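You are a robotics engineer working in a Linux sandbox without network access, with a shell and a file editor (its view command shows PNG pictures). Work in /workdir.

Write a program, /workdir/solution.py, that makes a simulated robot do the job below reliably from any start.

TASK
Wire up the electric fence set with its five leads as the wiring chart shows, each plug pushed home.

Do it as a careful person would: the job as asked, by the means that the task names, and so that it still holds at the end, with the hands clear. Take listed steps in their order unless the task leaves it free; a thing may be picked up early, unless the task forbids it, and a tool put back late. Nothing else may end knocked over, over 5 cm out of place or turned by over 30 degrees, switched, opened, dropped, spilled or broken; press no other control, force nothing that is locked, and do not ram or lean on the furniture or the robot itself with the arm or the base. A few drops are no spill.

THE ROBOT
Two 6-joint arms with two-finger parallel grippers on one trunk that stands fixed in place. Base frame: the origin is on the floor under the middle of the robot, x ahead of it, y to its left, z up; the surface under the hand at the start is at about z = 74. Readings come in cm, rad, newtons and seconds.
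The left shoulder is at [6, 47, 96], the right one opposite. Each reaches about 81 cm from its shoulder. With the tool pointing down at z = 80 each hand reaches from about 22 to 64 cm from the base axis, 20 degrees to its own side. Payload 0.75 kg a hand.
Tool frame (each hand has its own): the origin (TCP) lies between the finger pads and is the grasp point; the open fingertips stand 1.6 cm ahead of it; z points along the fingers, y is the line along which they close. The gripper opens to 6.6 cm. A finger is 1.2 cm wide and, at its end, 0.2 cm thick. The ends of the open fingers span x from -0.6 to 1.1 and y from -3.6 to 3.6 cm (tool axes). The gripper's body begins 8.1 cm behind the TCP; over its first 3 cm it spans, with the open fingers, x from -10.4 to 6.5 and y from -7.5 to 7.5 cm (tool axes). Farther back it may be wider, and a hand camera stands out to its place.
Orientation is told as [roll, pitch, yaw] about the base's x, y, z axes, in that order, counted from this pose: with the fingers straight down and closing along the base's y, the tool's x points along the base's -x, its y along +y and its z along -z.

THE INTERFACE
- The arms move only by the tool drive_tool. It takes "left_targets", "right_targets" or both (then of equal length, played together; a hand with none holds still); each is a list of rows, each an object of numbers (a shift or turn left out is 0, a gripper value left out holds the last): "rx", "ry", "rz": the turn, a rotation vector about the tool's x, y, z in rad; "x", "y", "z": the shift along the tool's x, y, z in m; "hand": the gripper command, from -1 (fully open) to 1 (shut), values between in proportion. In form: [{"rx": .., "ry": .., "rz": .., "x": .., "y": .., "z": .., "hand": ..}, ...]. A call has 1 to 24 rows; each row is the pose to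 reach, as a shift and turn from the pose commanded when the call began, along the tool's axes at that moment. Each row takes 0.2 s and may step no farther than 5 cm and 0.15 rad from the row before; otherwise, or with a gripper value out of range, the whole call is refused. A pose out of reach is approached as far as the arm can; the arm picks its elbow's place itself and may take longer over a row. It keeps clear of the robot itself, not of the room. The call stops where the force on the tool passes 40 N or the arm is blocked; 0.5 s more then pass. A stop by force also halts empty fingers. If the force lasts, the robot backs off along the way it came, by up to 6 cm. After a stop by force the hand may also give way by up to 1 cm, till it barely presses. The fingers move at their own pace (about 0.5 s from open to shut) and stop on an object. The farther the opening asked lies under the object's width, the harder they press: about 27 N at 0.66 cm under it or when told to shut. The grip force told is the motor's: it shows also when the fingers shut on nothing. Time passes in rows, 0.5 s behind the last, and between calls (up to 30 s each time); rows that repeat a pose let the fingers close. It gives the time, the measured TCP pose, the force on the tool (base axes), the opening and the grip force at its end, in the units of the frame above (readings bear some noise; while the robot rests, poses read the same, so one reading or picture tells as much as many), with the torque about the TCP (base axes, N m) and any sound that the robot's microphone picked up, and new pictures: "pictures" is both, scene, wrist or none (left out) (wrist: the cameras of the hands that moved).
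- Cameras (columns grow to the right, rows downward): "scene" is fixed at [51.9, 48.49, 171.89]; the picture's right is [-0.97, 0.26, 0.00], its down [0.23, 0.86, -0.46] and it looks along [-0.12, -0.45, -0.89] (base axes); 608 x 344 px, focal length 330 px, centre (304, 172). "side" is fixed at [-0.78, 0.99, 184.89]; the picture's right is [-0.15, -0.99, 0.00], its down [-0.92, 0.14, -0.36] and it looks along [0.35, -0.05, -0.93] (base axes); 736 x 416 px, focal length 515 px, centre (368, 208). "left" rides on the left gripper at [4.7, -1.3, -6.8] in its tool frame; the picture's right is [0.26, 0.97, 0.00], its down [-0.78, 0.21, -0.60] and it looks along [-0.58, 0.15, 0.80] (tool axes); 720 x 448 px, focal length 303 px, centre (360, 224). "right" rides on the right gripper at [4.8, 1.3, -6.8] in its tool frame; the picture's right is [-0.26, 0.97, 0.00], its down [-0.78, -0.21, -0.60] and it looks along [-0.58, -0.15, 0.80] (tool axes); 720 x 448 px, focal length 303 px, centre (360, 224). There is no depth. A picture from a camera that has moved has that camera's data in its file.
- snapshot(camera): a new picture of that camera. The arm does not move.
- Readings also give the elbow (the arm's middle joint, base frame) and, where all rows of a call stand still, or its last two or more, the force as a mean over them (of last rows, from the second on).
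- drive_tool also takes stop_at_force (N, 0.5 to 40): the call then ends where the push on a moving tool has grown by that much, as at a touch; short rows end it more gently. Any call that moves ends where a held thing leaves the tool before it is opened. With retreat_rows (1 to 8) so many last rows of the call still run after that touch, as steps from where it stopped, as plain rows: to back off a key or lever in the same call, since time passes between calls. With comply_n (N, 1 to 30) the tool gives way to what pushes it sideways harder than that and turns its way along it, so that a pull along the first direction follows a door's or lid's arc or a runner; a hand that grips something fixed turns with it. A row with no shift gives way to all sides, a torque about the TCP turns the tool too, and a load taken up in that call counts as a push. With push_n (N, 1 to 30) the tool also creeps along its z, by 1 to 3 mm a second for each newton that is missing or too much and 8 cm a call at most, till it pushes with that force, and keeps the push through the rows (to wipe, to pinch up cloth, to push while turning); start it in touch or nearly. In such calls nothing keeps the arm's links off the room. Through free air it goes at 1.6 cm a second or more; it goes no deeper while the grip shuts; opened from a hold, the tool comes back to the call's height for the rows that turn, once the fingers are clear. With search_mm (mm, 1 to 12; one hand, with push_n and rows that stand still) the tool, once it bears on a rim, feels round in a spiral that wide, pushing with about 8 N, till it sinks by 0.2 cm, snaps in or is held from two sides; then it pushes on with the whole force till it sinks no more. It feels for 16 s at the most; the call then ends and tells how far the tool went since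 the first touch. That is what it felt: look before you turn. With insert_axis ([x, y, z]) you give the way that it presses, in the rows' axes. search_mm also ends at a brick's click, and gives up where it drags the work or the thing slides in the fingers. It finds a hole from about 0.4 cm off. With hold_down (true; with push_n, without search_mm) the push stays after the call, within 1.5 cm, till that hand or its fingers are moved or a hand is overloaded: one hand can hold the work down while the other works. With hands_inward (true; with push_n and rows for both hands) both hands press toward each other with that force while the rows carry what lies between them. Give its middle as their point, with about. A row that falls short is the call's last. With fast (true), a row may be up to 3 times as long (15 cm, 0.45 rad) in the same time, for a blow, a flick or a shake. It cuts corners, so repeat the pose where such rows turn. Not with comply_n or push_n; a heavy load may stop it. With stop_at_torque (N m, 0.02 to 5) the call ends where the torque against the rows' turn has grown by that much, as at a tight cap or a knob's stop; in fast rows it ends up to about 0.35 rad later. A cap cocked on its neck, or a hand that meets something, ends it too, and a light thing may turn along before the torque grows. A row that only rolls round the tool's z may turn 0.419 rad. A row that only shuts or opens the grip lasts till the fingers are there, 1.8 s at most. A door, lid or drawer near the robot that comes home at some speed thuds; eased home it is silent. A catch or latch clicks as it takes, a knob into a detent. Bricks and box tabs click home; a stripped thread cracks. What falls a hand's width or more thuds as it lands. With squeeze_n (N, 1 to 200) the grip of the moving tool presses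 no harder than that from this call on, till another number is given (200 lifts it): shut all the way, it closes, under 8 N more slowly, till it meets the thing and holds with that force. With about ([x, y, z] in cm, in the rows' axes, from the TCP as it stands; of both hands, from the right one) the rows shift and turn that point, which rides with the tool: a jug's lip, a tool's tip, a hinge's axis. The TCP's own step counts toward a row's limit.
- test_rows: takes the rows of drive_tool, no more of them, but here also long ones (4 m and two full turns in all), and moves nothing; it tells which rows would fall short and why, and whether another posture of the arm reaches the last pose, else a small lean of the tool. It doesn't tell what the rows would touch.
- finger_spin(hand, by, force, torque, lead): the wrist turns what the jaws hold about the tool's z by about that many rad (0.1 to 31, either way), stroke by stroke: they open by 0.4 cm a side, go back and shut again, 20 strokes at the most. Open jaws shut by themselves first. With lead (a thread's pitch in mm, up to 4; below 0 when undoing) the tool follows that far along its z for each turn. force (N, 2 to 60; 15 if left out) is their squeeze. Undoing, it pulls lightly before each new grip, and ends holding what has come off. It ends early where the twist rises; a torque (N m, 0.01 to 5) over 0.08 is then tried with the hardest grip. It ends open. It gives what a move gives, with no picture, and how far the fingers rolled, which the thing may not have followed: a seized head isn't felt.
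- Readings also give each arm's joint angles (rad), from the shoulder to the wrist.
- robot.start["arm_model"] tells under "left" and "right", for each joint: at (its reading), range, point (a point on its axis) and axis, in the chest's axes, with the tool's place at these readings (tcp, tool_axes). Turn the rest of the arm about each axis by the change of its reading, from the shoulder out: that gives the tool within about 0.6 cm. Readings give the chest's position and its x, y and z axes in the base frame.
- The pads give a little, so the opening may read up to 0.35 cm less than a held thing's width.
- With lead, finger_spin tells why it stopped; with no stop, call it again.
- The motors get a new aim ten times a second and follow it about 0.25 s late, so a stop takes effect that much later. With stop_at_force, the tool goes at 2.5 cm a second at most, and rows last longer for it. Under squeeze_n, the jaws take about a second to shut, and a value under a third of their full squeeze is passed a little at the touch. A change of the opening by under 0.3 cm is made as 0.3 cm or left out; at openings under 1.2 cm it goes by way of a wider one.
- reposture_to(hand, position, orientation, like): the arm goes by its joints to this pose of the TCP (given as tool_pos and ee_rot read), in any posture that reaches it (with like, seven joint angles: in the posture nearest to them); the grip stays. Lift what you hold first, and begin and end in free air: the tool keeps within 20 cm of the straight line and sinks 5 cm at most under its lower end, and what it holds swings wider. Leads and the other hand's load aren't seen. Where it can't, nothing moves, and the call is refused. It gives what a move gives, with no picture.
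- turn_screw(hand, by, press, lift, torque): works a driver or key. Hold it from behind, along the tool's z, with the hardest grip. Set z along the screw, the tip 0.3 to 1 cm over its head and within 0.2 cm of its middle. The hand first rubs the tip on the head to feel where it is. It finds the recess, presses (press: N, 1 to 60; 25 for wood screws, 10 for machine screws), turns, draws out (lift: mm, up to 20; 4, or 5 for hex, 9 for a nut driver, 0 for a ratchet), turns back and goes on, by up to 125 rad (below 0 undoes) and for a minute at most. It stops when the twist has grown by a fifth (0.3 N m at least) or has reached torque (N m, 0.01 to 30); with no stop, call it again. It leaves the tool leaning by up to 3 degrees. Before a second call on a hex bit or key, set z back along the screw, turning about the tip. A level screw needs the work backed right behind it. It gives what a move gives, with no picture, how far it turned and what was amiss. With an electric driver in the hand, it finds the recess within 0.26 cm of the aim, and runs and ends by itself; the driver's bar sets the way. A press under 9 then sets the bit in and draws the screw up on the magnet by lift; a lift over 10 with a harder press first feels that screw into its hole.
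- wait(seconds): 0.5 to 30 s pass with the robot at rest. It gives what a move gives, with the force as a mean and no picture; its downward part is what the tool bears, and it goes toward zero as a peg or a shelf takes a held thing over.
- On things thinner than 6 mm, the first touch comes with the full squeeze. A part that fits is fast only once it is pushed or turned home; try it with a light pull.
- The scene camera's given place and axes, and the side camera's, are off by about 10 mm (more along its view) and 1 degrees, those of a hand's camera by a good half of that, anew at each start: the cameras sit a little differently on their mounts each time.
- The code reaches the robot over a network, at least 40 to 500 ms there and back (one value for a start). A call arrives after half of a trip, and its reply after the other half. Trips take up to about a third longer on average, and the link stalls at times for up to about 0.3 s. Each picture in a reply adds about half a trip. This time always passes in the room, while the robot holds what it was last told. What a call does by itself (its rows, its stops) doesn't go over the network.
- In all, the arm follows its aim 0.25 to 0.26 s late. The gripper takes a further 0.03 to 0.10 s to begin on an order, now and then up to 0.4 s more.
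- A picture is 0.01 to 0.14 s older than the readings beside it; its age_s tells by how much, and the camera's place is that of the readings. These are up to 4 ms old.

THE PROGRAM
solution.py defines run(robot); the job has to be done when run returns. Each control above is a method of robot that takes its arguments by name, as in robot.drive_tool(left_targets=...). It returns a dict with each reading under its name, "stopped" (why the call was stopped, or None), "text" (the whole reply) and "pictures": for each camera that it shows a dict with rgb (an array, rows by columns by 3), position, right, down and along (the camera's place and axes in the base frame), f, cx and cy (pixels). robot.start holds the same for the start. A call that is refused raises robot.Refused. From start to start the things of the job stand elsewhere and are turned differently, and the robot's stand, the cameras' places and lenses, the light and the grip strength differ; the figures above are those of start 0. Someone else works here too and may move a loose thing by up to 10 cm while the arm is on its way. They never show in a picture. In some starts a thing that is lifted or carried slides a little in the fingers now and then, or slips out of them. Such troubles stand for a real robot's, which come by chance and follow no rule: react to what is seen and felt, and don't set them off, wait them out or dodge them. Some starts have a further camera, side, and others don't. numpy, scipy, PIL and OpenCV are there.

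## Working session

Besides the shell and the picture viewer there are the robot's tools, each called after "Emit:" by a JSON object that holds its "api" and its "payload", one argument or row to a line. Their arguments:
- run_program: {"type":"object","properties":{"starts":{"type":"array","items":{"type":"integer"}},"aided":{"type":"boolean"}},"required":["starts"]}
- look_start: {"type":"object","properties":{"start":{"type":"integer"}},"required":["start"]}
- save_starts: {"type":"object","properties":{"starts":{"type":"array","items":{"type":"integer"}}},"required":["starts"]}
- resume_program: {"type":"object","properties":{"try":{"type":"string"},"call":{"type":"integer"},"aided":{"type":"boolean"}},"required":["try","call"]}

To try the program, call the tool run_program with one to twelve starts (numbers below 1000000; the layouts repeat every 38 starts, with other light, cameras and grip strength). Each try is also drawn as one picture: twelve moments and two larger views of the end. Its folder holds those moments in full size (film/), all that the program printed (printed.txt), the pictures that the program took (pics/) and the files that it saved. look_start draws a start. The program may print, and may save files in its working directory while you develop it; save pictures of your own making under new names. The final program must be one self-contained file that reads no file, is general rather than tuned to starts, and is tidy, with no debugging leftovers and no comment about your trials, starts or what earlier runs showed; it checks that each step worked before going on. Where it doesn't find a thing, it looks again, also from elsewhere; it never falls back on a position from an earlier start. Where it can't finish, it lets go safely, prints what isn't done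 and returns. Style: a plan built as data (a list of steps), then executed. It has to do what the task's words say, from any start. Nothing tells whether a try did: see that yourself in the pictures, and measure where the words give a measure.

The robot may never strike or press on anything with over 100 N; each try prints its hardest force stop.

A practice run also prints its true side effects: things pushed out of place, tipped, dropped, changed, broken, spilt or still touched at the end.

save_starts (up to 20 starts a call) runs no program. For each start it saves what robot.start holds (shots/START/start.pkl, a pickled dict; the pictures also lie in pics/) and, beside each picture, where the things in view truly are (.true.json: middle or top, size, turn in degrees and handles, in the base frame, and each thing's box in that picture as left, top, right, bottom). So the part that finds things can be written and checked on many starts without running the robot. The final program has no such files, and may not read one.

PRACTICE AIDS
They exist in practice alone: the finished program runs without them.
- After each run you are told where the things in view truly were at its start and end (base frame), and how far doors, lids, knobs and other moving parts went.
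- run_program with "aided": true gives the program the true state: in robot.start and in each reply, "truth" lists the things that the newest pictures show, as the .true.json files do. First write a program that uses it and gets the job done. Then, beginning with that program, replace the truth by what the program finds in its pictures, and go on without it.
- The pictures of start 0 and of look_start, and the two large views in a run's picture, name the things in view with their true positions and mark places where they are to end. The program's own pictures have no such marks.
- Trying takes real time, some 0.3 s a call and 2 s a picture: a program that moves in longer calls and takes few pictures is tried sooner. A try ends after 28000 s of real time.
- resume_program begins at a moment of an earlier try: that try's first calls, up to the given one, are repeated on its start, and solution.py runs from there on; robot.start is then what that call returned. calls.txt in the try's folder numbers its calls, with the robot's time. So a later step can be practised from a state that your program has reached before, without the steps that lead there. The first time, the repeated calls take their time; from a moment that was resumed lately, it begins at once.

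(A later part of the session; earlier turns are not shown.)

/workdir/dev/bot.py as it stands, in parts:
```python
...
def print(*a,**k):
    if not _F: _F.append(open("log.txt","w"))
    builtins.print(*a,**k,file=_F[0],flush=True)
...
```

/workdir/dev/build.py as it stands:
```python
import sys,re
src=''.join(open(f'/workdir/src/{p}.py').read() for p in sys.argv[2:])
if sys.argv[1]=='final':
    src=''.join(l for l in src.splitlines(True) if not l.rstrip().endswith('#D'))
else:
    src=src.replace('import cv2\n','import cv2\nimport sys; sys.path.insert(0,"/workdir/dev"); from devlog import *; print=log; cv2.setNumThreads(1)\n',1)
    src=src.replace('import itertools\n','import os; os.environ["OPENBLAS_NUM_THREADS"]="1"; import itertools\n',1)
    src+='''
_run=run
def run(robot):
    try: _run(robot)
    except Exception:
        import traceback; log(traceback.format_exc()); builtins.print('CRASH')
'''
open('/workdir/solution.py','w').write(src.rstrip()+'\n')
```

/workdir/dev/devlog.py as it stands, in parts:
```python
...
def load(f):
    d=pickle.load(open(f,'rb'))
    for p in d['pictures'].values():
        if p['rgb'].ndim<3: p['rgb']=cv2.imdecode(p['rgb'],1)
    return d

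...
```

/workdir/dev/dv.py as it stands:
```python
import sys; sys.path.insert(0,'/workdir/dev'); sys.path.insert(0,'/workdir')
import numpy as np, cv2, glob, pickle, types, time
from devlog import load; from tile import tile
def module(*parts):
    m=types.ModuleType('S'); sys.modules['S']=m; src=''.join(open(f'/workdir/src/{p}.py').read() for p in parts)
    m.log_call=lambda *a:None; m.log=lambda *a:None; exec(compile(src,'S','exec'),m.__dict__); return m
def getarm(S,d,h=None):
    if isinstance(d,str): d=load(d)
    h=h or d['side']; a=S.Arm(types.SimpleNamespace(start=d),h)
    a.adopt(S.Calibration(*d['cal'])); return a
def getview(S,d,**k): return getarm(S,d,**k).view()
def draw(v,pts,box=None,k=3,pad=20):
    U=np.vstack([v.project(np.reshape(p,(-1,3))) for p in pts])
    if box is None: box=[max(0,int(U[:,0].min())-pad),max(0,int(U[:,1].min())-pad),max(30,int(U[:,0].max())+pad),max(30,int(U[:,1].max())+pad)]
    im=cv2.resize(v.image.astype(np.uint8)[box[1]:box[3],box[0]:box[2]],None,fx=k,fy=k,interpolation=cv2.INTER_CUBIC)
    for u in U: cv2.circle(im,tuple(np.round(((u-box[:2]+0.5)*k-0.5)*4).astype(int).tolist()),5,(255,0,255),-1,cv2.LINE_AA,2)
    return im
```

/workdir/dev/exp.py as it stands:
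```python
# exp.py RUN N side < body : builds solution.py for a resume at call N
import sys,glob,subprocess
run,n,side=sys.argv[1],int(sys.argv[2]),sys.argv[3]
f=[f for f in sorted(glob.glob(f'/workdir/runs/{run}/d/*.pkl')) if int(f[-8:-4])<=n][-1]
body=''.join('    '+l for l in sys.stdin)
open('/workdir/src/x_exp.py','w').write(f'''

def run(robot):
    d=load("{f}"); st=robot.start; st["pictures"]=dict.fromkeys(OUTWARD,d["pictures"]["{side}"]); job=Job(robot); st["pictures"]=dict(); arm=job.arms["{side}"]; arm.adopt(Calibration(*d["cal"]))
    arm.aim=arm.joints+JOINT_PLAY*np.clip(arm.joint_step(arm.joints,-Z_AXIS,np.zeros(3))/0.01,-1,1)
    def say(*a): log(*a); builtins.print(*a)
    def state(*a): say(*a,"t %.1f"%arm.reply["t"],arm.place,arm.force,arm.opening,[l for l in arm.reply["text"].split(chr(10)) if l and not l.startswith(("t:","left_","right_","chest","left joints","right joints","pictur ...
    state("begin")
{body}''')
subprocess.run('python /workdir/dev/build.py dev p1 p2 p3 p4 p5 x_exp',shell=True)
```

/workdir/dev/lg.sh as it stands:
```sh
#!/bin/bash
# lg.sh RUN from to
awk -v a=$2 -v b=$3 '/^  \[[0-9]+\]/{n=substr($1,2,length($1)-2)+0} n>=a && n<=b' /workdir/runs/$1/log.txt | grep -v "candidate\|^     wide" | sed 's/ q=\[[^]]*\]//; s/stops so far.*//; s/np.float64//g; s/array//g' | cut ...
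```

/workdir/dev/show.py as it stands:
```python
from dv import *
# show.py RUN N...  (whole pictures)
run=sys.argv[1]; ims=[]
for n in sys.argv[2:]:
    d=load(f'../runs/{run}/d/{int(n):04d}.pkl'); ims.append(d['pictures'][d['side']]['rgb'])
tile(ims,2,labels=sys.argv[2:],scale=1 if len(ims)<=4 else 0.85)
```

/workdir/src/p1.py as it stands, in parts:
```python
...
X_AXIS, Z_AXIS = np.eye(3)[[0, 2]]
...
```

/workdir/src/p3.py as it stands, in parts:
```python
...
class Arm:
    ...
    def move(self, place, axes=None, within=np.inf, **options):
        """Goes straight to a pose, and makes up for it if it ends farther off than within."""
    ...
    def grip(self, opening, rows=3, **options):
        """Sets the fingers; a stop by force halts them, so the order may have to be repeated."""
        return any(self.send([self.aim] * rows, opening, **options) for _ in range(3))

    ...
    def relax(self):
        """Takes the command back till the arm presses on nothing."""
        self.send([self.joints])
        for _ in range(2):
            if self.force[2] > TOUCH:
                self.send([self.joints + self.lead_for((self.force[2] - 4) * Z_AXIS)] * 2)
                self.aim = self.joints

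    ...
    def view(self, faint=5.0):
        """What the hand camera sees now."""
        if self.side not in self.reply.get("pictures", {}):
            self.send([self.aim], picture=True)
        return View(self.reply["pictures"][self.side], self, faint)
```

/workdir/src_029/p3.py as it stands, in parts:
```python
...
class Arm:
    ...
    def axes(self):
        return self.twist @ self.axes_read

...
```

```bash
cd /workdir/dev && python show.py 037_start3 573 585 604 608 && python - <<'EOF'
from dv import *
for n in (572,573,585,604,608,619,623,642,646):
    d=load(f'../runs/037_start3/d/{n:04d}.pkl'); print(n,[(t['centre'],t['tilt']) for t in d['truth'] if t['name']=='black jack plug'])
EOF
sed -n 1015,1060p ../runs/037_start6/log.txt | grep -v "candidate\|n=2 p=\|   miss" | sed 's/ q=\[[^]]*\]//' | cut -c1-130
```

```text
572 [([48.3, -2.8, 86.3], 178), ([50.0, -13.3, 80.5], 0)]
573 [([50.1, -4.1, 85.8], 178), ([50.0, -13.3, 80.5], 0)]
585 [([49.8, -3.8, 83.7], 178), ([50.0, -13.3, 80.5], 0)]
604 [([49.5, -3.8, 84.0], 177), ([50.0, -13.3, 80.5], 0)]
608 [([48.4, -4.4, 83.2], 123), ([50.0, -13.3, 80.5], 0)]
619 [([48.3, -4.9, 82.3], 123), ([50.0, -13.3, 80.5], 0)]
623 [([49.0, -4.3, 81.9], 99), ([50.0, -13.3, 80.5], 0)]
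642 [([48.8, -4.2, 80.9], 90), ([50.0, -13.3, 80.5], 0)]
646 [([49.1, -4.3, 82.4], 112), ([50.0, -13.3, 80.5], 0)]
  [509] t=940 r n=1 p=[ 49.39 -47.1   85.41] e=[-0.06  0.09  0.56] F=[-7  0  5] w=1.22   
  [510] t=942 r n=1 p=[ 49.47 -47.08  85.41] e=[ 0.58 -0.27  1.07] F=[-1 -2  5] w=1.22   
  [511] t=943 r n=1 p=[ 49.27 -46.92  85.32] e=[-0.    0.02 -0.71] F=[ 5 -1 -4] w=1.22   
  [512] t=944 r n=1 p=[ 49.28 -46.98  85.1 ] e=[-0.15  0.17  0.42] F=[-4  0  2] w=1.22   
   entry depth 0.31
   light push depth 0.95
  [518] t=952 r n=1 p=[ 49.45 -46.88  84.46] e=[ 0. -0.  0.] F=[-8 -2  4] w=1.25   
  [519] t=953 r n=1 p=[ 49.45 -46.89  84.47] e=[-0.   -0.01  0.01] F=[-7 -2  2] w=1.25 PIC  
     wide 0.61 unmoved 0.59 [ 0.25  0.07 -0.36]
   held [ 1.27 -0.01  2.06] back 1.21 depth 1.41 angle 57.5 skew -0.1 tip [ 3.79 -0.01  3.67] 0.59
   push front over hole [-1.24 -0.27 -0.56] snap True fingers 0.63 Fz 28.0
  [536] t=977 r n=1 p=[ 49.22 -47.01  82.38] e=[-0.01 -0.01  0.03] F=[-2 -1  1] w=1.25   
The red plug in TESTE CERCA is home.
  [537] t=979 r n=3 p=[ 49.15 -46.93  82.36] e=[-0.08  0.07  0.01] F=[ 1  0 -2] w=2.55   
  [538] t=980 r n=3 p=[ 48.   -47.25  83.89] e=[ 0.14  0.24 -0.4 ] F=[ 4 -1 -4] w=2.55   
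  [539] t=982 r n=4 p=[ 44.17 -48.66  86.8 ] e=[ 0.13  0.06 -0.45] F=[ 4 -1 -3] w=2.55   
  [540] t=987 r n=19 p=[ 33.7  -39.41 104.11] e=[ 0.14 -0.08 -0.68] F=[ 1  0 -3] w=1.25 PIC  
```

View /workdir/dev/t.png

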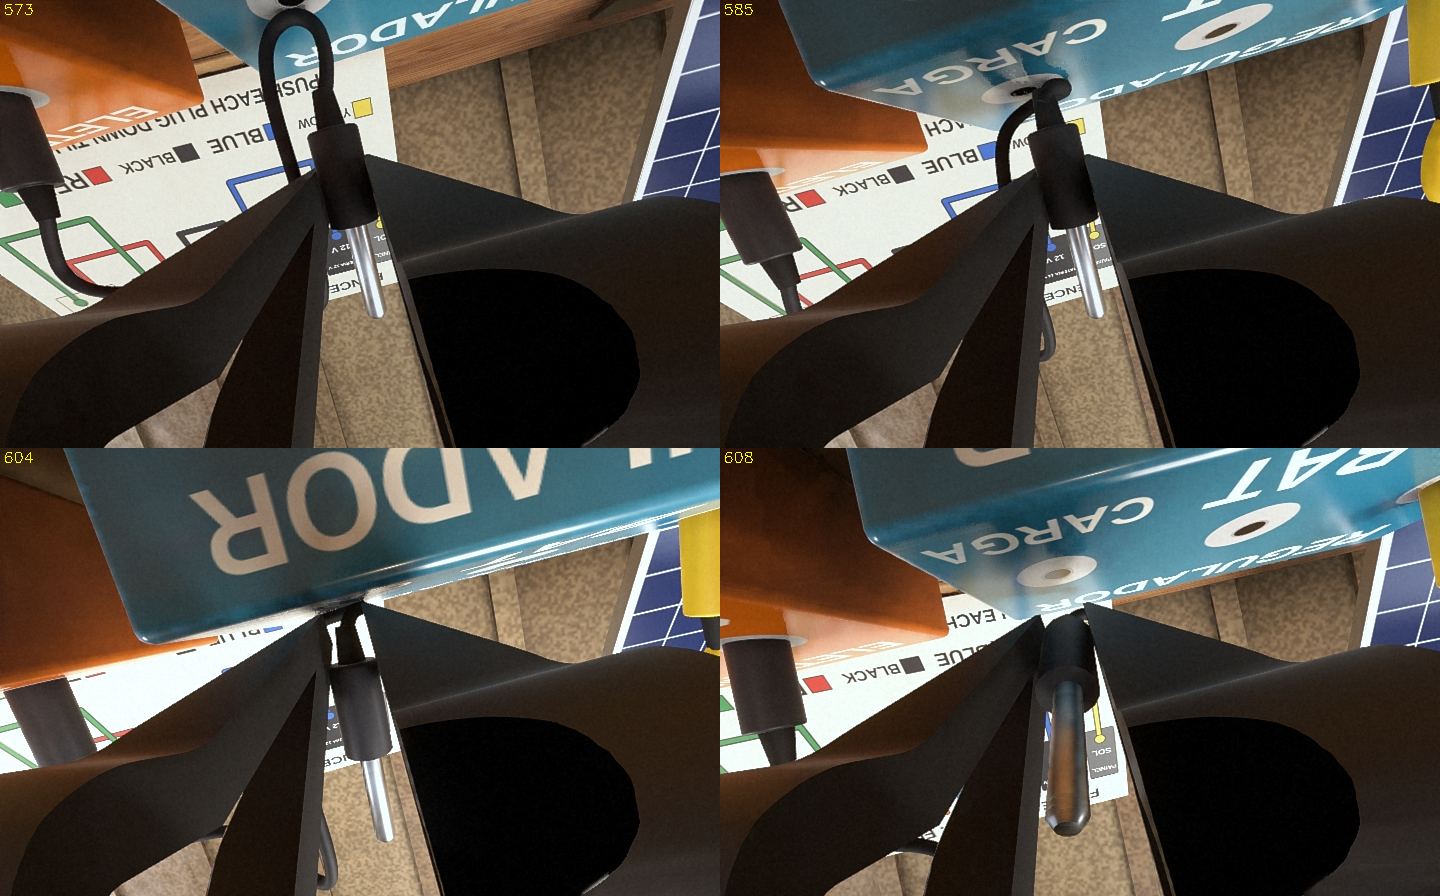

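```bash
cd /workdir && awk '/^  \[[0-9]+\]/{n=substr($1,2,length($1)-2)+0} n>=548 && n<=568' runs/037_start3/log.txt | grep -v "n=1 p=.*[0-9]   *$" | sed 's/ q=\[[^]]*\]//; s/np.float64//g; s/array//g; s/ e=.*w=/ w=/' | cut -c1-190 | head -70
```

```text
  [548] t=697 r n=2 p=[ 48.99 -13.42  82.72] w=1.28   
  [549] t=698 r n=2 p=[ 48.99 -13.43  82.71] w=1.28   
  [550] t=699 r n=2 p=[ 48.98 -13.41  82.71] w=1.27   
  [551] t=700 r n=2 p=[ 48.97 -13.42  82.7 ] w=1.27   
   push front over hole [-0.14 -0.12  0.07] snap True fingers 1.04 Fz 25.8
  [552] t=701 r n=2 p=[ 48.93 -13.4   82.74] w=1.27   
The black plug in ELETRIFICADOR 12 V is home.
  [553] t=702 r n=3 p=[ 48.87 -13.48  82.67] w=2.57   
  [554] t=704 r n=3 p=[ 47.58 -13.67  83.9 ] w=2.57   
  [555] t=705 r n=4 p=[ 43.46 -13.66  86.73] w=2.57   
  [556] t=708 r n=14 p=[ 33.15  -9.61 103.97] w=1.27 PIC  
     candidate black [38.28 -1.21 74.55] [-0.99  0.16  0.  ] dip 0.00 colour 1.61 support 0.58
     candidate black [37.89 -1.39 75.46] [-0.85  0.26 -0.45] dip 0.45 colour 1.59 support 0.61
     candidate black [37.83 -1.75 76.78] [-0.06  0.25 -0.97] dip 0.90 colour 1.30 support 0.62
     candidate black [37.96 -1.72 76.71] [ 0.43  0.18 -0.89] dip 0.90 colour 1.16 support 0.62
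found black [(([38.28, -1.21, 74.55]), ([-0.99,  0.16,  0.  ]), (0.94))] expected []
   truth [('bla', [37.4, -1.1, 74.7], -97.0, 82), ('bla', [50.0, -13.3, 80.5], 97.0, 0)]
plug in black REGULADOR CARGA right [38.28 -1.21 74.55]
  [557] t=712 r n=12 p=[ 37.53 -12.1   83.78] w=1.27 PIC  
     candidate black [38.23 -1.57 74.19] [-0.99  0.16 -0.02] dip 0.00 colour 0.00 support 0.65
     candidate black [37.86 -2.32 75.5 ] [ 0.52  0.64 -0.56] dip 0.45 colour 1.09 support 0.59
     candidate black [37.91 -3.26 75.74] [-0.85  0.44 -0.27] dip 0.45 colour 0.67 support 0.58
     candidate black [37.2  -4.85 77.15] [ 0.    0.76 -0.65] dip 0.90 colour 0.00 support 0.57
     candidate black [29.3  54.09 75.47] [-0.08 -1.   -0.06] dip 0.00 colour 0.65 support 0.17
     candidate black [29.72 46.21 76.76] [-0.17  0.91 -0.37] dip 0.45 colour 0.00 support 0.28
     candidate black [ 47.95 -20.09  75.09] [ 0.79  0.6  -0.09] dip 0.00 colour 0.00 support 0.16
   size up [37.86 -2.32 75.5 ] [ 0.52  0.64 -0.56] -> [ 0.99 -0.11  0.03] planes 0.82
   sized [38.28 -1.32 74.69] [ 0.99 -0.1   0.04] 0.49
   truth [('bla', [37.4, -1.1, 74.7], -97.0, 82), ('bla', [50.0, -13.3, 80.5], 97.0, 0)]
grasp [60.  0.] cost 1.4
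  [558] t=719 r n=24 p=[36.32 -2.82 80.36] w=2.77   
  [559] t=720 r n=5 p=[36.05 -1.14 79.87] w=2.77 PIC  
     candidate black [38.08 -1.37 74.81] [-0.95  0.21 -0.21] dip 0.00 colour 1.50 support 0.67
     candidate black [38.1  -1.37 74.78] [ 0.98 -0.19  0.06] dip 0.00 colour 1.09 support 0.51
   refind [38.1  -1.36 74.69] [ 0.98 -0.19  0.04] moved [-0.17 -0.04  0.  ] 0.51 1
  [560] t=722 r n=3 p=[37.03 -1.17 77.34] w=2.77 PIC  
     candidate black [38.13 -1.39 74.58] [-0.97  0.21 -0.14] dip 0.00 colour 1.45 support 0.66
     candidate black [38.07 -1.4  74.67] [ 0.98 -0.19  0.03] dip 0.00 colour 1.08 support 0.49
   refind [38.07 -1.4  74.69] [ 0.98 -0.19  0.04] moved [-0.03 -0.04  0.  ] 0.49 1
  [561] t=723 r n=3 p=[37.18 -1.33 76.12] w=2.77   
  [562] t=724 r n=1 p=[37.17 -1.14 76.11] w=2.77   
  [563] t=725 r n=1 p=[37.06 -1.43 75.7 ] w=2.77   
  [564] t=726 r n=1 p=[37.05 -1.3  75.41] w=2.77   
   sunk, miss [-0.13  0.09  0.05] up -0.11 Fz 2.2
  [565] t=726 r n=1 p=[37.06 -1.28 75.43] w=2.77   
  [566] t=728 r n=4 p=[37.09 -1.27 75.45] w=1.26   
  [567] t=729 r n=4 p=[37.05 -1.53 78.41] w=1.26   
  [568] t=730 r n=1 p=[37.03 -1.56 78.43] w=1.26 PIC  
   held [ 1.4  -0.04  2.03] back 1.33 depth 1.36 angle 60.0 skew -0.3 tip [ 3.99 -0.06  3.52] 0.51
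```

```bash
cd /workdir/dev && cat > tr.py <<'EOF'
from dv import *
# tr.py RUN colour from to : truth over time
run,col,a,b=sys.argv[1],sys.argv[2],int(sys.argv[3]),int(sys.argv[4]); last=None
for f in sorted(glob.glob(f'../runs/{run}/d/*.pkl')):
    n=int(f[-8:-4])
    if a<=n<=b:
        d=pickle.load(open(f,'rb')); T=[(t['centre'],t.get('yaw'),t.get('tilt')) for t in d.get('truth',[]) if t['name']==col+' jack plug']
        if T and T!=last: print(n,*T); last=T
EOF
python tr.py 037_start6 red 440 936; ./lg.sh 037_start6 441 490 170 | grep -v "^  \[.*[0-9]   *$"
```

```text
441 ([34.4, -40.0, 74.7], 60.0, 90) ([35.6, -69.6, 74.7], -38.0, 90)
454 ([34.7, -40.1, 78.3], 62.0, 88) ([36.0, -69.8, 74.7], -34.0, 90)
464 ([35.5, -41.2, 78.7], -17.0, 106) ([37.2, -76.1, 74.7], 8.0, 90)
475 ([32.4, -43.6, 78.4], -17.0, 106) ([37.4, -78.0, 74.7], 16.0, 90)
487 ([33.1, -45.9, 74.9], -9.0, 96) ([38.5, -80.2, 74.7], 20.0, 90)
499 ([32.9, -45.9, 75.0], -8.0, 97) ([38.2, -80.0, 78.2], 20.0, 90)
501 ([30.5, -42.1, 74.7], -143.0, 82) ([45.9, -45.1, 84.9], -70.0, 0)
502 ([30.6, -41.7, 74.7], -134.0, 90) ([48.2, -45.6, 84.3], -70.0, 1)
503 ([31.0, -41.3, 74.7], -123.0, 90) ([50.2, -46.7, 84.0], -71.0, 1)
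519 ([31.1, -41.0, 74.7], -119.0, 90) ([50.2, -46.4, 82.5], -72.0, 4)
540 ([31.2, -40.7, 74.7], -101.0, 90) ([50.0, -46.5, 80.9], -75.0, 1)
542 ([31.2, -40.5, 74.7], 79.0, 90) ([50.0, -46.5, 80.9], -75.0, 1)
548 ([31.4, -40.5, 78.2], 82.0, 90) ([50.0, -46.5, 80.9], -75.0, 1)
556 ([32.6, -40.8, 78.0], 32.0, 90) ([50.0, -46.5, 80.9], -76.0, 1)
564 ([32.6, -45.9, 78.3], 78.0, 78) ([50.0, -46.5, 80.9], -76.0, 1)
566 ([47.1, -27.2, 84.9], 162.0, 1) ([50.0, -46.5, 80.9], -76.0, 1)
567 ([48.7, -28.1, 84.5], 162.0, 0) ([50.0, -46.5, 80.9], -76.0, 1)
568 ([50.0, -29.8, 84.2], 162.0, 1) ([50.0, -46.5, 80.9], -76.0, 1)
586 ([49.9, -30.0, 81.9], 163.0, 2) ([50.0, -46.5, 80.9], -76.0, 1)
605 ([50.0, -30.0, 81.4], 164.0, 1) ([50.0, -46.5, 80.9], -76.0, 1)
626 ([50.0, -30.0, 80.5], 163.0, 1) ([50.0, -46.5, 80.9], -76.0, 1)
817 ([50.0, -30.0, 80.5], 163.0, 1) ([50.0, -46.5, 80.9], -75.0, 1)
847 ([50.0, -30.0, 80.5], 163.0, 0) ([50.0, -46.5, 80.9], -76.0, 1)
  [441] t=813 r n=16 p=[ 31.11 -46.7  104.87] e=[-0.19  0.09 -0.47] F=[ 0 -1 -3] w=1.29 PIC  
found red [(([ 35.72, -40.53,  74.73]), ([-0.87,  0.49, -0.07]), (0.9)), (([ 36.38, -68.84,  74.58]), ([-0.65, -0.76,  0.02]), (0.89))] expected [([ 35.15, -28.94,  74.7 
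   truth [('red', [34.4, -40.0, 74.7], 60.0, 90), ('red', [35.6, -69.6, 74.7], -38.0, 90)]
plug in red ELETRIFICADOR CERCA right [ 35.72 -40.53  74.73]
  [442] t=817 r n=9 p=[ 39.96 -33.42  86.06] e=[-0.05  0.07 -0.  ] F=[-6 -4  1] w=1.29 PIC  
   size up [ 35.57 -40.9   74.26] [-0.88  0.48 -0.05] -> [-0.87  0.48 -0.04] planes 0.70
   sized [ 35.63 -40.64  74.69] [-0.88  0.48 -0.03] 0.62
   truth [('red', [34.4, -40.0, 74.7], 60.0, 90), ('red', [35.6, -69.6, 74.7], -38.0, 90)]
grasp [80.  0.] cost 3.0
  [443] t=821 r n=10 p=[ 36.7  -41.02  80.9 ] e=[ 0.16  0.16 -0.29] F=[ 4  1 -1] w=2.81 PIC  
   refind [ 35.65 -40.62  74.69] [-0.87  0.5  -0.05] moved [0.02 0.02 0.  ] 0.69 2
  [444] t=824 r n=4 p=[ 35.77 -40.81  77.43] e=[0.4  0.   0.51] F=[ 2 -1  2] w=2.81 PIC  
   refind [ 35.62 -40.64  74.69] [-0.87  0.5  -0.04] moved [-0.03 -0.02  0.  ] 0.65 2
   sunk, miss [ 0.06 -0.02  0.02] up -0.01 Fz 3.6
  [454] t=837 r n=1 p=[ 36.25 -40.91  79.29] e=[-0.54 -0.06 -0.66] F=[ 0  0 -4] w=1.25 PIC  
   held [1.55 0.01 1.2 ] back 1.31 depth 1.04 angle 82.7 skew 1.1 tip [4.52 0.07 1.58] 0.66
spot [ 35.92 -40.91  74.69] [0.17 0.98 0.  ] cost 1.9
   sunk, miss [ 0.42  0.04 -0.33] up 0.52 Fz 9.8
  [464] t=855 r n=1 p=[ 35.41 -43.13  78.88] e=[ 0.07 -0.04 -0.41] F=[ 4  0 -5] w=1.25 PIC  
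   held [ 1.53 -0.02  1.44] back 1.38 depth 0.93 angle 68.4 skew -0.5 tip [ 4.31 -0.05  2.54] 0.86
spot [ 32.92 -43.13  74.69] [0.17 0.98 0.  ] cost 1.8
   sunk, miss [ 0.32  0.11 -0.31] up 0.44 Fz 16.7
  [475] t=872 r n=1 p=[ 32.31 -45.41  78.63] e=[ 0.06 -0.13 -0.37] F=[ 3 -1 -5] w=1.25 PIC  
   held [ 1.53 -0.02  1.43] back 1.38 depth 0.92 angle 68.3 skew -0.4 tip [ 4.31 -0.04  2.54] 0.86
spot [ 32.92 -45.51  74.69] [0.17 0.98 0.  ] cost 1.7
   sunk, miss [ 0.25  0.23 -0.39] up 0.46 Fz 10.1
TROUBLE in the step 'plug in one end of the red lead': the red plug does not sit well in the fingers.
  [487] t=894 r n=21 p=[ 32.38 -55.57 104.82] e=[ 0.12  0.06 -0.61] F=[ 0  0 -4] w=1.33 PIC  
found red [(([ 33.36, -46.79,  74.63]), ([0.2 , 0.98, 0.03]), (0.91)), (([ 38.24, -79.3 ,  74.5 ]), ([ 0.35, -0.94,  0.03]), (0.68))] expected [([ 35.72, -40.53,  74.73])
   truth [('red', [33.1, -45.9, 74.9], -9.0, 96), ('red', [38.5, -80.2, 74.7], 20.0, 90)]
plug in red TESTE CERCA right [ 38.24 -79.3   74.5 ]
  [488] t=898 r n=10 p=[ 30.63 -79.18  86.06] e=[-0.03  0.51 -0.17] F=[-2  5  2] w=1.33 PIC  
   size up [ 38.33 -79.27  74.62] [ 0.33 -0.94 -0.01] -> [ 0.35 -0.94 -0.02] planes 0.76
   sized [ 38.27 -79.27  74.69] [ 0.35 -0.94 -0.02] 0.65
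   truth [('red', [33.1, -45.9, 74.9], -9.0, 96), ('red', [38.5, -80.2, 74.7], 20.0, 90)]
grasp [55. -5.] cost 2.1
  [489] t=904 r n=19 p=[ 37.42 -76.55  79.81] e=[ 0.22 -0.58  0.84] F=[ 0 -1  1] w=2.81 PIC  
   refind [ 38.22 -79.09  74.69] [ 0.34 -0.94  0.  ] moved [-0.04  0.18  0.  ] 0.74 2
  [490] t=907 r n=4 p=[ 38.27 -78.27  77.41] e=[ 0.19 -0.12  0.71] F=[-3  3  2] w=2.81 PIC  
   refind [ 38.19 -79.09  74.69] [ 0.34 -0.94 -0.01] moved [-0.03 -0.    0.  ] 0.74 2
```

```bash
cd /workdir/dev && cat > lev.py <<'EOF'
import glob,re,sys
for run in sorted(glob.glob(f'../runs/{sys.argv[1]}')):
    st=0;n=0
    for l in open(run+'/log.txt'):
        m=re.match(r'  \[(\d+)\]',l)
        if m: n=int(m[1])
        if l.startswith('plug in'): col=l.split()[2][:3]+l.split('[')[0].split()[-1][0]; st=0
        if l.startswith('   held'):
            h='b%s d%s a%s'%re.search(r'back (\S+) depth (\S+) angle (\S+)',l).groups()
            if st==2: print(run[12:],n,col,before,'->',h,sunk); st=0
            before=h
        if l.startswith('spot'): st=1; spot=l
        if l.startswith('   sunk') and st==1: st=2; sunk=l[l.index('up'):].strip()
EOF
python lev.py '037_*' | sort -k10.2n | awk '{print}' | cut -c1-100; ./lg.sh 037_start6 520 536 140
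```

```text
start0 297 grer b1.31 d1.39 a83.5 -> b1.48 d1.14 a56.0 up 0.39 Fz 11.9
start0 39 blul b1.40 d1.08 a84.0 -> b1.48 d0.97 a66.2 up 0.44 Fz 13.7
start0 482 yell b1.30 d1.39 a86.4 -> b1.45 d1.13 a53.6 up 0.41 Fz 13.4
start0 49 blul b1.48 d0.97 a66.2 -> b1.49 d0.96 a66.1 up 0.44 Fz 11.9
start0 691 redr b1.30 d1.13 a85.9 -> b1.39 d0.99 a62.3 up 0.38 Fz 12.8
start12 114 yell b1.52 d1.35 a83.6 -> b1.70 d1.08 a58.4 up 0.35 Fz 11.8
start12 276 grer b1.39 d1.23 a89.9 -> b1.55 d0.97 a56.8 up 0.35 Fz 16.5
start12 411 redr b1.42 d1.41 a116.1 -> b1.66 d0.97 a58.2 up 0.35 Fz 12.3
start12 559 blul b1.40 d1.18 a84.9 -> b1.46 d1.09 a62.4 up 0.37 Fz 11.4
start15 104 yell b1.45 d1.06 a80.1 -> b1.54 d0.93 a67.2 up 0.39 Fz 11.9
start15 116 yell b1.54 d0.93 a67.2 -> b1.55 d0.93 a67.4 up 0.43 Fz 13.2
start15 158 yell b1.10 d1.27 a73.2 -> b1.32 d0.92 a60.5 up 0.40 Fz 10.7
start15 313 grer b1.47 d1.30 a93.6 -> b1.59 d1.10 a59.5 up 0.38 Fz 11.3
start15 39 yell b1.26 d1.62 a54.3 -> b1.34 d1.36 a50.7 up 0.47 Fz 10.0
start15 442 redr b1.21 d1.27 a85.9 -> b1.35 d1.09 a58.3 up 0.34 Fz 10.4
start15 527 blul b1.24 d1.63 a55.1 -> b1.34 d1.39 a51.1 up 0.51 Fz 11.5
start15 585 blul b1.10 d1.45 a77.4 -> b1.40 d0.95 a60.7 up 0.40 Fz 12.5
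start15 675 blar b1.17 d1.70 a59.8 -> b1.31 d1.60 a52.8 up 0.55 Fz 10.1
start15 687 blar b1.31 d1.60 a52.8 -> b1.45 d1.40 a52.9 up 0.27 Fz 14.4
start15 772 blal b1.38 d1.31 a91.7 -> b1.52 d1.03 a56.2 up 0.39 Fz 11.4
start20 114 yelr b1.45 d1.25 a95.4 -> b1.53 d0.99 a59.3 up 0.33 Fz 10.5
start20 277 grer b1.35 d1.41 a94.3 -> b1.52 d1.07 a58.5 up 0.51 Fz 15.2
start20 391 redr b1.27 d1.26 a87.0 -> b1.42 d1.06 a60.0 up 0.56 Fz 10.6
start20 681 blur b1.42 d0.87 a72.0 -> b1.38 d0.89 a66.2 up 0.46 Fz 9.6
start20 695 blur b1.38 d0.89 a66.2 -> b1.37 d0.90 a66.3 up 0.40 Fz 10.4
start23 124 grer b1.64 d1.25 a91.9 -> b1.74 d1.01 a59.5 up 0.45 Fz 13.9
start23 240 yell b1.27 d1.59 a62.7 -> b1.28 d1.60 a51.4 up 0.64 Fz 10.6
start23 250 yell b1.28 d1.60 a51.4 -> b1.29 d1.62 a51.5 up 0.60 Fz 10.6
start23 359 redr b1.32 d1.29 a86.7 -> b1.47 d1.06 a63.8 up 0.50 Fz 10.3
start23 38 grer b1.13 d1.56 a80.0 -> b1.53 d0.97 a63.2 up 0.36 Fz 12.0
start23 488 blul b1.47 d1.25 a82.1 -> b1.58 d1.09 a65.6 up 0.41 Fz 11.6
start23 499 blul b1.58 d1.09 a65.6 -> b1.61 d1.05 a64.3 up 0.43 Fz 10.4
start23 570 blal b1.46 d1.05 a81.1 -> b1.50 d0.97 a66.4 up 0.47 Fz 10.6
start23 582 blal b1.50 d0.97 a66.4 -> b1.54 d0.91 a66.8 up 0.49 Fz 9.9
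start3 116 yell b1.34 d1.40 a85.9 -> b1.47 d1.19 a53.1 up 0.31 Fz 10.7
start3 254 grer b1.16 d1.66 a60.8 -> b1.20 d1.61 a51.9 up 0.58 Fz 10.2
start3 263 grer b1.20 d1.61 a51.9 -> b1.20 d1.62 a52.0 up 0.55 Fz 10.4
start3 396 redr b1.26 d1.34 a76.6 -> b1.46 d1.05 a59.5 up 0.31 Fz 13.9
start3 693 blur b1.25 d1.59 a94.1 -> b1.31 d1.54 a51.2 up 0.43 Fz 10.8
start3 783 blul b1.38 d1.33 a77.9 -> b1.51 d1.08 a55.5 up 0.28 Fz 10.8
start30 202 grer b1.10 d1.22 a86.5 -> b1.30 d0.98 a60.4 up 0.45 Fz 10.4
start30 389 redr b1.35 d1.40 a83.8 -> b1.59 d1.05 a58.4 up 0.42 Fz 12.7
start30 489 blul b1.20 d1.34 a83.4 -> b1.32 d1.18 a57.1 up 0.28 Fz 10.2
start30 638 blar b1.84 d1.18 a64.8 -> b1.87 d1.15 a61.5 up 0.39 Fz 12.3
start30 653 blar b1.87 d1.15 a61.5 -> b1.87 d1.14 a61.3 up 0.38 Fz 11.2
start30 96 yell b1.13 d1.43 a83.0 -> b1.28 d1.21 a52.5 up 0.27 Fz 12.4
start4 110 yell b1.28 d1.54 a60.9 -> b1.28 d1.62 a51.4 up 0.65 Fz 11.7
start4 122 yell b1.28 d1.62 a51.4 -> b1.28 d1.62 a51.6 up 0.63 Fz 10.8
start4 263 grer b1.53 d1.04 a101.5 -> b1.61 d0.99 a71.1 up 0.39 Fz 12.9
start4 273 grer b1.61 d0.99 a71.1 -> b1.58 d1.04 a70.4 up 0.40 Fz 11.5
start4 466 blul b1.44 d1.38 a84.1 -> b1.57 d1.20 a57.2 up 0.41 Fz 12.9
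start4 734 blar b1.42 d1.25 a83.2 -> b1.55 d1.06 a64.3 up 0.39 Fz 10.6
start4 823 blar b1.42 d1.58 a60.9 -> b1.48 d1.58 a51.1 up 0.48 Fz 10.6
start4 837 blar b1.48 d1.58 a51.1 -> b1.54 d1.44 a51.9 up 0.39 Fz 10.8
start6 113 yell b1.27 d1.76 a88.6 -> b1.24 d1.91 a51.7 up 0.83 Fz 9.6
start6 124 yell b1.24 d1.91 a51.7 -> b1.35 d1.75 a52.1 up 0.73 Fz 10.9
start6 160 yell b1.35 d1.28 a83.5 -> b1.51 d1.03 a59.0 up 0.37 Fz 10.6
start6 272 blur b1.10 d1.26 a84.9 -> b1.25 d1.00 a60.6 up 0.15 Fz 13.1
start6 399 grer b0.85 d2.17 a59.8 -> b0.79 d2.23 a51.4 up 1.15 Fz 16.3
start6 407 grer b0.79 d2.23 a51.4 -> b0.79 d2.23 a51.4 up 1.17 Fz 13.6
start6 464 redr b1.31 d1.04 a82.7 -> b1.38 d0.93 a68.4 up 0.52 Fz 9.8
start6 475 redr b1.38 d0.93 a68.4 -> b1.38 d0.92 a68.3 up 0.44 Fz 16.7
start6 556 redr b1.18 d1.73 a81.6 -> b1.11 d1.89 a52.1 up 0.91 Fz 11.3
start6 564 redr b1.11 d1.89 a52.1 -> b1.67 d0.99 a39.3 up 0.84 Fz 10.8
start6 648 blar b1.19 d1.55 a55.9 -> b1.20 d1.53 a51.0 up 0.40 Fz 10.8
start6 817 grer b1.41 d1.07 a92.4 -> b1.48 d0.95 a66.4 up 0.42 Fz 13.9
start6 828 grer b1.48 d0.95 a66.4 -> b1.48 d0.95 a66.4 up 0.42 Fz 13.0
start9 118 grer b1.42 d1.10 a91.9 -> b1.50 d0.96 a64.4 up 0.33 Fz 11.3
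start9 250 yell b1.40 d1.28 a79.8 -> b1.61 d0.99 a59.9 up 0.32 Fz 11.6
start9 368 redr b1.35 d1.38 a85.9 -> b1.53 d1.07 a58.6 up 0.32 Fz 10.1
start9 537 blul b1.28 d1.60 a85.7 -> b1.62 d1.29 a51.1 up 0.29 Fz 11.8
start9 672 blar b2.14 d0.88 a57.9 -> b2.19 d0.82 a49.7 up 0.41 Fz 13.7
start9 686 blar b2.19 d0.82 a49.7 -> b2.19 d0.81 a51.3 up 0.45 Fz 10.6
  [520] t=955 r n=2 p=[ 49.44 -46.88  84.48] e=[0.08 0.01 0.18] F=[-2  0 -1] w=1.25   
  [521] t=956 r n=2 p=[ 49.39 -46.95  84.49] e=[ 0.12 -0.04  0.34] F=[-2 -2  2] w=1.25   
  [522] t=958 r n=2 p=[ 49.34 -47.01  84.5 ] e=[ 0.17 -0.05  0.46] F=[-2 -2  2] w=1.25   
  [523] t=959 r n=2 p=[ 49.32 -47.04  84.51] e=[ 0.2  -0.1   0.59] F=[-1  0  1] w=1.25   
  [524] t=960 r n=2 p=[ 49.33 -47.01  84.4 ] e=[ 0.3  -0.16  0.75] F=[ 0 -3  5] w=1.25   
  [525] t=962 r n=2 p=[ 49.37 -46.99  84.32] e=[ 0.41 -0.24  1.06] F=[ 1 -2  6] w=1.25   
  [526] t=963 r n=2 p=[ 49.41 -46.94  84.31] e=[ 0.54 -0.27  1.41] F=[-3 -3 10] w=1.25   
  [527] t=965 r n=2 p=[ 49.42 -46.94  84.31] e=[ 0.66 -0.36  1.71] F=[-6 -4 15] w=1.25   
  [528] t=966 r n=2 p=[ 49.41 -46.92  84.3 ] e=[ 0.79 -0.37  2.02] F=[-5 -2 17] w=1.25   
  [529] t=968 r n=2 p=[ 49.41 -46.92  84.27] e=[ 0.96 -0.41  2.28] F=[-8 -4 20] w=1.25   
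  [530] t=969 r n=2 p=[ 49.42 -46.92  84.25] e=[ 1.12 -0.41  2.57] F=[-9 -3 22] w=1.25   
  [531] t=970 r n=2 p=[ 49.41 -46.93  84.25] e=[ 1.27 -0.45  2.87] F=[-7 -2 24] w=1.25   
  [532] t=972 r n=2 p=[ 49.43 -46.95  84.22] e=[ 1.45 -0.47  3.11] F=[-7 -4 27] w=1.25   
  [533] t=973 r n=2 p=[ 49.18 -47.04  83.43] e=[ 1.36 -0.57  2.62] F=[ 3 -2 15] w=1.25   
  [534] t=974 r n=2 p=[ 49.16 -47.02  82.91] e=[ 1.62 -0.56  3.12] F=[ 8 -3 16] w=1.25   
  [535] t=976 r n=2 p=[ 49.23 -47.    82.35] e=[ 1.7  -0.65  3.38] F=[-6 -5 28] w=1.25   heard: snap
   push front over hole [-1.24 -0.27 -0.56] snap True fingers 0.63 Fz 28.0
  [536] t=977 r n=1 p=[ 49.22 -47.01  82.38] e=[-0.01 -0.01  0.03] F=[-2 -1  1] w=1.25   
The red plug in TESTE CERCA is home.
```

```bash
cd /workdir/dev && cat > pk.py <<'EOF'
import glob,re,sys,numpy as np
rows=[]
for run in sorted(glob.glob(f'../runs/{sys.argv[1]}')):
    st=0;n=0
    for l in open(run+'/log.txt'):
        m=re.match(r'  \[(\d+)\]',l)
        if m: n=int(m[1])
        vec=lambda s,k=0:np.array(re.findall(r'\[([^]]*)\]',s)[k].split(),float)
        if l.startswith('plug in'): col=l.split()[2][:3]+l.split('[')[0].split()[-1][0]; st=0
        if l.startswith('grasp'): g=vec(l); st=1
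        if l.startswith('   refind'): z=vec(l)[2]; dip=-np.degrees(np.arcsin(vec(l,1)[2]))
        if l.startswith('   sunk') and st==1: st=2; up,fz=map(float,re.search(r'up (\S+) Fz (\S+)',l).groups())
        if l.startswith('   held') and st==2:
            b,d,a=map(float,re.search(r'back (\S+) depth (\S+) angle (\S+)',l).groups()); st=0
            rows.append((g[0]>65,d,f"{run[17:]:2} {n:3} {col} g{g[0]:.0f}/{g[1]:.0f} z{z-74.69:.2f} dip{dip:.0f} up{up:.2f} F{fz:.0f} > b{b:.1f} d{d:.2f} a{a:.0f}"))
rows.sort(); h=(len(rows)+1)//2
for a,b in zip(rows[:h],rows[h:]+[(0,0,'')]): print(f'{a[2]:66}|',b[2])
EOF
python pk.py '037_*'
```

```text
20 519 blar g55/15 z0.90 dip19 up-0.03 F1 > b1.3 d0.81 a51        | 4   99 yell g60/-22 z0.27 dip9 up0.04 F10 > b1.3 d1.54 a61
9  661 blar g55/5 z1.47 dip28 up-0.06 F1 > b2.1 d0.88 a58         | 6  637 blar g55/5 z0.00 dip1 up0.03 F3 > b1.2 d1.55 a56
12 654 blar g55/10 z1.41 dip27 up-0.01 F3 > b1.4 d0.98 a54        | 4  809 blar g60/30 z0.65 dip15 up0.26 F12 > b1.4 d1.58 a61
23 628 blar g60/0 z0.57 dip14 up-0.15 F2 > b1.4 d0.98 a59         | 23 228 yell g60/-22 z0.29 dip10 up0.03 F2 > b1.3 d1.59 a63
0  577 blar g55/10 z1.11 dip22 up0.03 F1 > b1.6 d1.13 a54         | 15  29 yell g55/-5 z0.00 dip-1 up0.04 F9 > b1.3 d1.62 a54
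30 539 blar g55/0 z0.00 dip-1 up-0.08 F4 > b1.4 d1.13 a55         | 15 517 blul g55/10 z0.00 dip-1 up0.05 F11 > b1.2 d1.63 a55
15 253 grer g55/0 z0.00 dip-0 up0.04 F9 > b1.3 d1.14 a55          | 3  245 grer g60/22 z0.20 dip9 up0.04 F2 > b1.2 d1.66 a61
30 303 redr g55/5 z0.00 dip-1 up0.05 F9 > b1.3 d1.16 a56          | 15 664 blar g60/-10 z0.00 dip-1 up0.04 F2 > b1.2 d1.70 a60
0  628 redr g55/0 z0.00 dip1 up0.03 F9 > b1.3 d1.18 a56           | 6  391 grer g60/-5 z0.00 dip-1 up0.75 F11 > b0.8 d2.17 a60
30 626 blar g60/0 z0.44 dip12 up-0.06 F3 > b1.8 d1.18 a65         | 20 667 blur g80/5 z0.25 dip9 up-0.02 F2 > b1.4 d0.87 a72
23 410 blul g60/-5 z0.00 dip-1 up0.15 F11 > b1.1 d1.19 a60        | 4  252 grer g100/0 z0.10 dip7 up0.00 F4 > b1.5 d1.04 a102
12 351 redr g55/45 z1.26 dip24 up0.02 F2 > b1.4 d1.20 a57         | 6  454 redr g80/0 z0.00 dip2 up-0.01 F4 > b1.3 d1.04 a83
4   27 yell g60/5 z0.00 dip1 up0.01 F4 > b1.5 d1.20 a61           | 23 555 blal g80/0 z0.00 dip1 up-0.08 F8 > b1.5 d1.05 a81
6  726 blar g60/15 z1.21 dip24 up-0.03 F1 > b1.3 d1.20 a60        | 15  92 yell g80/0 z0.12 dip7 up-0.09 F3 > b1.4 d1.06 a80
6  210 blul g55/0 z0.00 dip-1 up-0.02 F2 > b1.4 d1.21 a55         | 6  806 grer g90/-22 z0.46 dip12 up-0.03 F1 > b1.4 d1.07 a92
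6  320 grer g55/0 z0.00 dip1 up-0.01 F6 > b1.4 d1.21 a55          | 0   26 blul g80/0 z0.00 dip1 up0.04 F4 > b1.4 d1.08 a84
20  27 yell g60/-5 z0.00 dip1 up0.07 F11 > b1.5 d1.22 a60         | 9  107 grer g90/-10 z0.20 dip9 up-0.00 F5 > b1.4 d1.10 a92
20 328 redr g55/5 z0.00 dip1 up0.11 F11 > b1.3 d1.22 a56          | 0  679 redr g80/0 z0.00 dip3 up-0.03 F2 > b1.3 d1.13 a86
20 597 blul g55/0 z0.00 dip0 up0.05 F13 > b1.5 d1.22 a56          | 12 545 blul g80/0 z0.28 dip10 up-0.08 F2 > b1.4 d1.18 a85
15 383 redr g55/0 z0.00 dip1 up0.02 F2 > b1.4 d1.23 a56           | 30 191 grer g80/0 z0.30 dip10 up-0.06 F3 > b1.1 d1.22 a86
3  477 blar g55/0 z0.00 dip-2 up-0.04 F2 > b1.4 d1.23 a54         | 12 264 grer g90/-15 z0.14 dip7 up-0.05 F3 > b1.4 d1.23 a90
0  396 yell g60/5 z0.00 dip0 up0.04 F8 > b1.4 d1.24 a60           | 20 103 yelr g90/15 z0.20 dip9 up0.03 F2 > b1.4 d1.25 a95
9  164 yell g60/-5 z0.00 dip-1 up0.05 F7 > b1.4 d1.24 a60         | 23 113 grer g90/-15 z0.23 dip9 up0.05 F3 > b1.6 d1.25 a92
9  299 redr g55/0 z0.00 dip-1 up0.03 F3 > b1.4 d1.24 a56          | 23 477 blul g80/0 z0.18 dip8 up0.00 F2 > b1.5 d1.25 a82
9  447 blul g55/0 z0.00 dip-1 up-0.01 F2 > b1.2 d1.24 a56         | 4  721 blar g80/0 z0.21 dip9 up-0.03 F2 > b1.4 d1.25 a83
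0  191 grer g60/5 z0.00 dip2 up0.08 F10 > b1.4 d1.25 a63          | 20 380 redr g80/0 z0.34 dip10 up0.02 F3 > b1.3 d1.26 a87
23 184 yell g60/5 z0.00 dip-1 up0.11 F14 > b1.3 d1.25 a60         | 6  256 blur g80/0 z0.22 dip9 up-0.22 F0 > b1.1 d1.26 a85
4  523 redr g55/5 z0.00 dip1 up0.01 F6 > b1.4 d1.25 a56           | 15 145 yell g80/0 z0.00 dip-0 up-0.07 F2 > b1.1 d1.27 a73
0  144 blul g55/10 z0.31 dip10 up-0.04 F1 > b1.4 d1.26 a58        | 15 431 redr g80/0 z0.28 dip10 up-0.12 F1 > b1.2 d1.27 a86
23 295 redr g55/5 z0.00 dip0 up0.12 F10 > b1.2 d1.26 a56          | 6  146 yell g80/-5 z0.00 dip-0 up0.02 F2 > b1.4 d1.28 a84
12  28 yell g60/5 z0.00 dip1 up0.02 F8 > b1.3 d1.27 a60           | 9  235 yell g80/15 z0.20 dip9 up0.03 F2 > b1.4 d1.28 a80
3  311 redr g55/5 z0.00 dip0 up0.04 F3 > b1.5 d1.28 a56           | 23 348 redr g80/0 z0.30 dip10 up-0.03 F2 > b1.3 d1.29 a87
30 679 blar g60/5 z0.00 dip1 up0.01 F11 > b1.5 d1.28 a63          | 15 302 grer g90/-5 z0.20 dip9 up0.02 F2 > b1.5 d1.30 a94
4  377 blul g55/0 z0.00 dip4 up-0.01 F3 > b1.3 d1.30 a59          | 15 758 blal g90/0 z0.14 dip7 up0.02 F3 > b1.4 d1.31 a92
30 146 grer g60/-5 z0.00 dip-1 up0.04 F8 > b1.1 d1.31 a61         | 3  770 blul g80/0 z0.00 dip-2 up0.01 F2 > b1.4 d1.33 a78
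6   28 yell g60/10 z0.00 dip-0 up-0.00 F2 > b1.2 d1.31 a62        | 3  384 redr g80/0 z0.32 dip10 up-0.07 F2 > b1.3 d1.34 a77
12 188 grer g60/5 z0.00 dip0 up0.02 F3 > b1.4 d1.32 a60           | 30 477 blul g80/0 z0.28 dip10 up-0.02 F2 > b1.2 d1.34 a83
12 611 blar g60/10 z0.00 dip-0 up0.18 F10 > b1.2 d1.32 a60        | 12 102 yell g80/-15 z0.30 dip10 up0.05 F3 > b1.5 d1.35 a84
3   27 yell g60/5 z0.00 dip-0 up0.04 F4 > b1.2 d1.32 a61          | 4  454 blul g80/0 z0.32 dip10 up0.03 F1 > b1.4 d1.38 a84
12 463 blul g55/-5 z0.00 dip1 up-0.00 F7 > b1.3 d1.33 a57         | 9  356 redr g80/10 z0.00 dip3 up0.04 F4 > b1.4 d1.38 a86
20 441 blar g55/5 z0.00 dip1 up0.02 F4 > b1.4 d1.33 a55           | 0  285 grer g80/-15 z0.31 dip10 up0.04 F2 > b1.3 d1.39 a84
4  299 grer g60/5 z0.00 dip1 up0.05 F9 > b1.4 d1.34 a61           | 0  471 yell g80/-22 z0.39 dip11 up0.03 F3 > b1.3 d1.39 a86
9   29 grer g60/5 z0.00 dip-1 up-0.02 F3 > b1.4 d1.34 a60         | 3  105 yell g80/-15 z0.36 dip11 up0.03 F2 > b1.3 d1.40 a86
30  32 yell g60/5 z0.00 dip-0 up0.10 F11 > b1.2 d1.35 a60         | 30 377 redr g80/15 z0.40 dip12 up-0.04 F3 > b1.4 d1.40 a84
9  609 blar g55/5 z0.00 dip1 up0.27 F10 > b1.1 d1.35 a56          | 12 399 redr g120/-5 z0.40 dip4 up-0.08 F3 > b1.4 d1.41 a116
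0  530 blar g55/5 z0.00 dip0 up-0.01 F3 > b1.3 d1.36 a55          | 20 266 grer g90/-10 z0.45 dip12 up-0.01 F2 > b1.4 d1.41 a94
20 190 grer g55/5 z0.00 dip-0 up0.23 F12 > b1.3 d1.36 a55         | 30  83 yell g80/-15 z0.29 dip10 up0.02 F2 > b1.1 d1.43 a83
3  568 blar g60/0 z0.00 dip-2 up-0.11 F2 > b1.3 d1.36 a60         | 15 571 blul g80/0 z0.20 dip9 up0.02 F3 > b1.1 d1.45 a77
30 437 blul g55/-5 z0.00 dip2 up0.10 F11 > b1.1 d1.36 a57         | 23  27 grer g80/0 z0.00 dip-1 up0.00 F3 > b1.1 d1.56 a80
4  174 grer g60/-5 z0.00 dip-0 up0.03 F5 > b1.4 d1.38 a61         | 3  679 blur g90/-15 z0.00 dip0 up0.00 F2 > b1.2 d1.59 a94
4  641 redr g60/5 z0.00 dip0 up0.04 F4 > b1.2 d1.40 a61           | 9  521 blul g80/0 z0.20 dip9 up-0.02 F2 > b1.3 d1.60 a86
6  499 redr g55/-5 z0.00 dip1 up-0.06 F5 > b1.2 d1.44 a56         | 6  548 redr g80/0 z0.00 dip1 up0.76 F11 > b1.2 d1.73 a82
3  169 grer g55/-5 z0.00 dip-1 up0.04 F3 > b1.2 d1.45 a56         | 6  101 yell g80/-30 z0.46 dip12 up0.04 F4 > b1.3 d1.76 a89
```

```bash
cd /workdir && python dev/exp.py 037_start6 535 right <<'EOF'
T=np.loadtxt('/workdir/runs/037_start6/tab.txt'); arm.aim=T[T[:,0]==535][0][9:15]
def tell(*a):
    arm.view(); say(*a,arm.place,arm.force,arm.opening,[(t['centre'],t['tilt']) for t in arm.reply.get('truth',[]) if t['name']=='red jack plug' and t['centre'][2]>78])
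tell("pushing")
arm.relax(); tell("relaxed")
arm.grip(2.6); tell("open")
arm.move(arm.place - 1.5 * arm.axes[:, 2] + 0.6 * Z_AXIS, within=0.7, pace=0.7); tell("back")
arm.move(arm.place - 5 * arm.axes[:, 2], pace=1.5); tell("away")
EOF
```

```text
(no output)
```

Emit:
{"api": "resume_program", "payload": {
  "try": "037_start6",
  "call": 535,
  "aided": true
}}

```text
start 6: the program ran to its end; ended at 990 s after 9 calls; force stops 0; side effects: none; picture: runs/044_start6/film.png
truly, at the start (base frame, cm): yellow lead middle [41.4, 7.6, 74.3]; yellow jack plug middle [42.8, 25.2, 74.7], turned 175.0 degrees; yellow jack plug middle [40.1, -10.1, 74.7], turned 175.0 degrees; blue lead middle [35.2, 8.4, 74.3]; blue jack plug middle [34.8, 26.1, 74.7], turned -179.0 degrees; blue jack plug middle [35.7, -9.3, 74.7], turned -179.0 degrees; black lead middle [28.9, -26.8, 74.3]; black jack plug middle [30.5, -12.7, 74.7], turned 174.0 degrees; black jack plug middle [27.4, -40.9, 74.7], turned 174.0 degrees; red lead middle [34.7, -45.7, 74.4]; red jack plug middle [34.8, -27.9, 74.7], turned 178.0 degrees; red jack plug middle [34.9, -63.4, 74.7], turned -180.0 degrees; green lead middle [36.1, -42.2, 74.3]; green jack plug middle [41.0, -25.6, 74.7], turned 172.0 degrees; green jack plug middle [29.4, -58.4, 74.7], turned 161.0 degrees
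truly, at the end (base frame, cm): yellow lead middle [50.1, 7.3, 88.3]; yellow jack plug middle [50.0, 17.5, 80.5], turned -23.0 degrees; yellow jack plug middle [50.0, -3.8, 80.5], turned 93.0 degrees; blue lead middle [50.3, -2.3, 89.6]; blue jack plug middle [50.0, 7.0, 80.5], turned -97.0 degrees; blue jack plug middle [50.0, -9.0, 80.5], turned 6.0 degrees; black lead middle [28.9, -26.8, 74.3]; black jack plug middle [30.5, -12.7, 74.7], turned 174.0 degrees; black jack plug middle [27.1, -40.9, 74.7], turned 172.0 degrees; red lead middle [43.5, -42.7, 82.2]; red jack plug middle [31.2, -40.7, 74.7], turned -101.0 degrees; red jack plug middle [50.0, -46.5, 80.8], turned -78.0 degrees; green lead middle [45.9, -45.2, 79.8]; green jack plug middle [32.7, -42.8, 74.7], turned -98.0 degrees; green jack plug middle [50.0, -52.5, 80.5], turned 109.0 degrees; fence insulator middle [79.0, -70.0, 76.0], turned -90.0 degrees
begin t 975.7 [ 49.21 -47.    82.32] [-5.8 -4.4 27.7] 1.25 ['heard: snap']
pushing [ 49.21 -47.    82.32] [-5.8 -5.  28.2] 1.25 [([50.0, -46.5, 80.5], 1)]
relaxed [ 49.27 -47.    82.53] [-5.6 -0.9  3.7] 1.25 [([50.0, -46.5, 80.8], 0)]
open [ 49.28 -47.    82.54] [0.1 1.9 0.1] 2.55 [([50.0, -46.5, 80.8], 1)]
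back [ 48.12 -47.36  84.12] [ 3.6 -0.4 -4. ] 2.55 [([50.0, -46.5, 80.8], 1)]
away [ 44.26 -48.77  87.14] [ 3.5 -1.  -3.3] 2.55 [([50.0, -46.5, 80.8], 1)]
```

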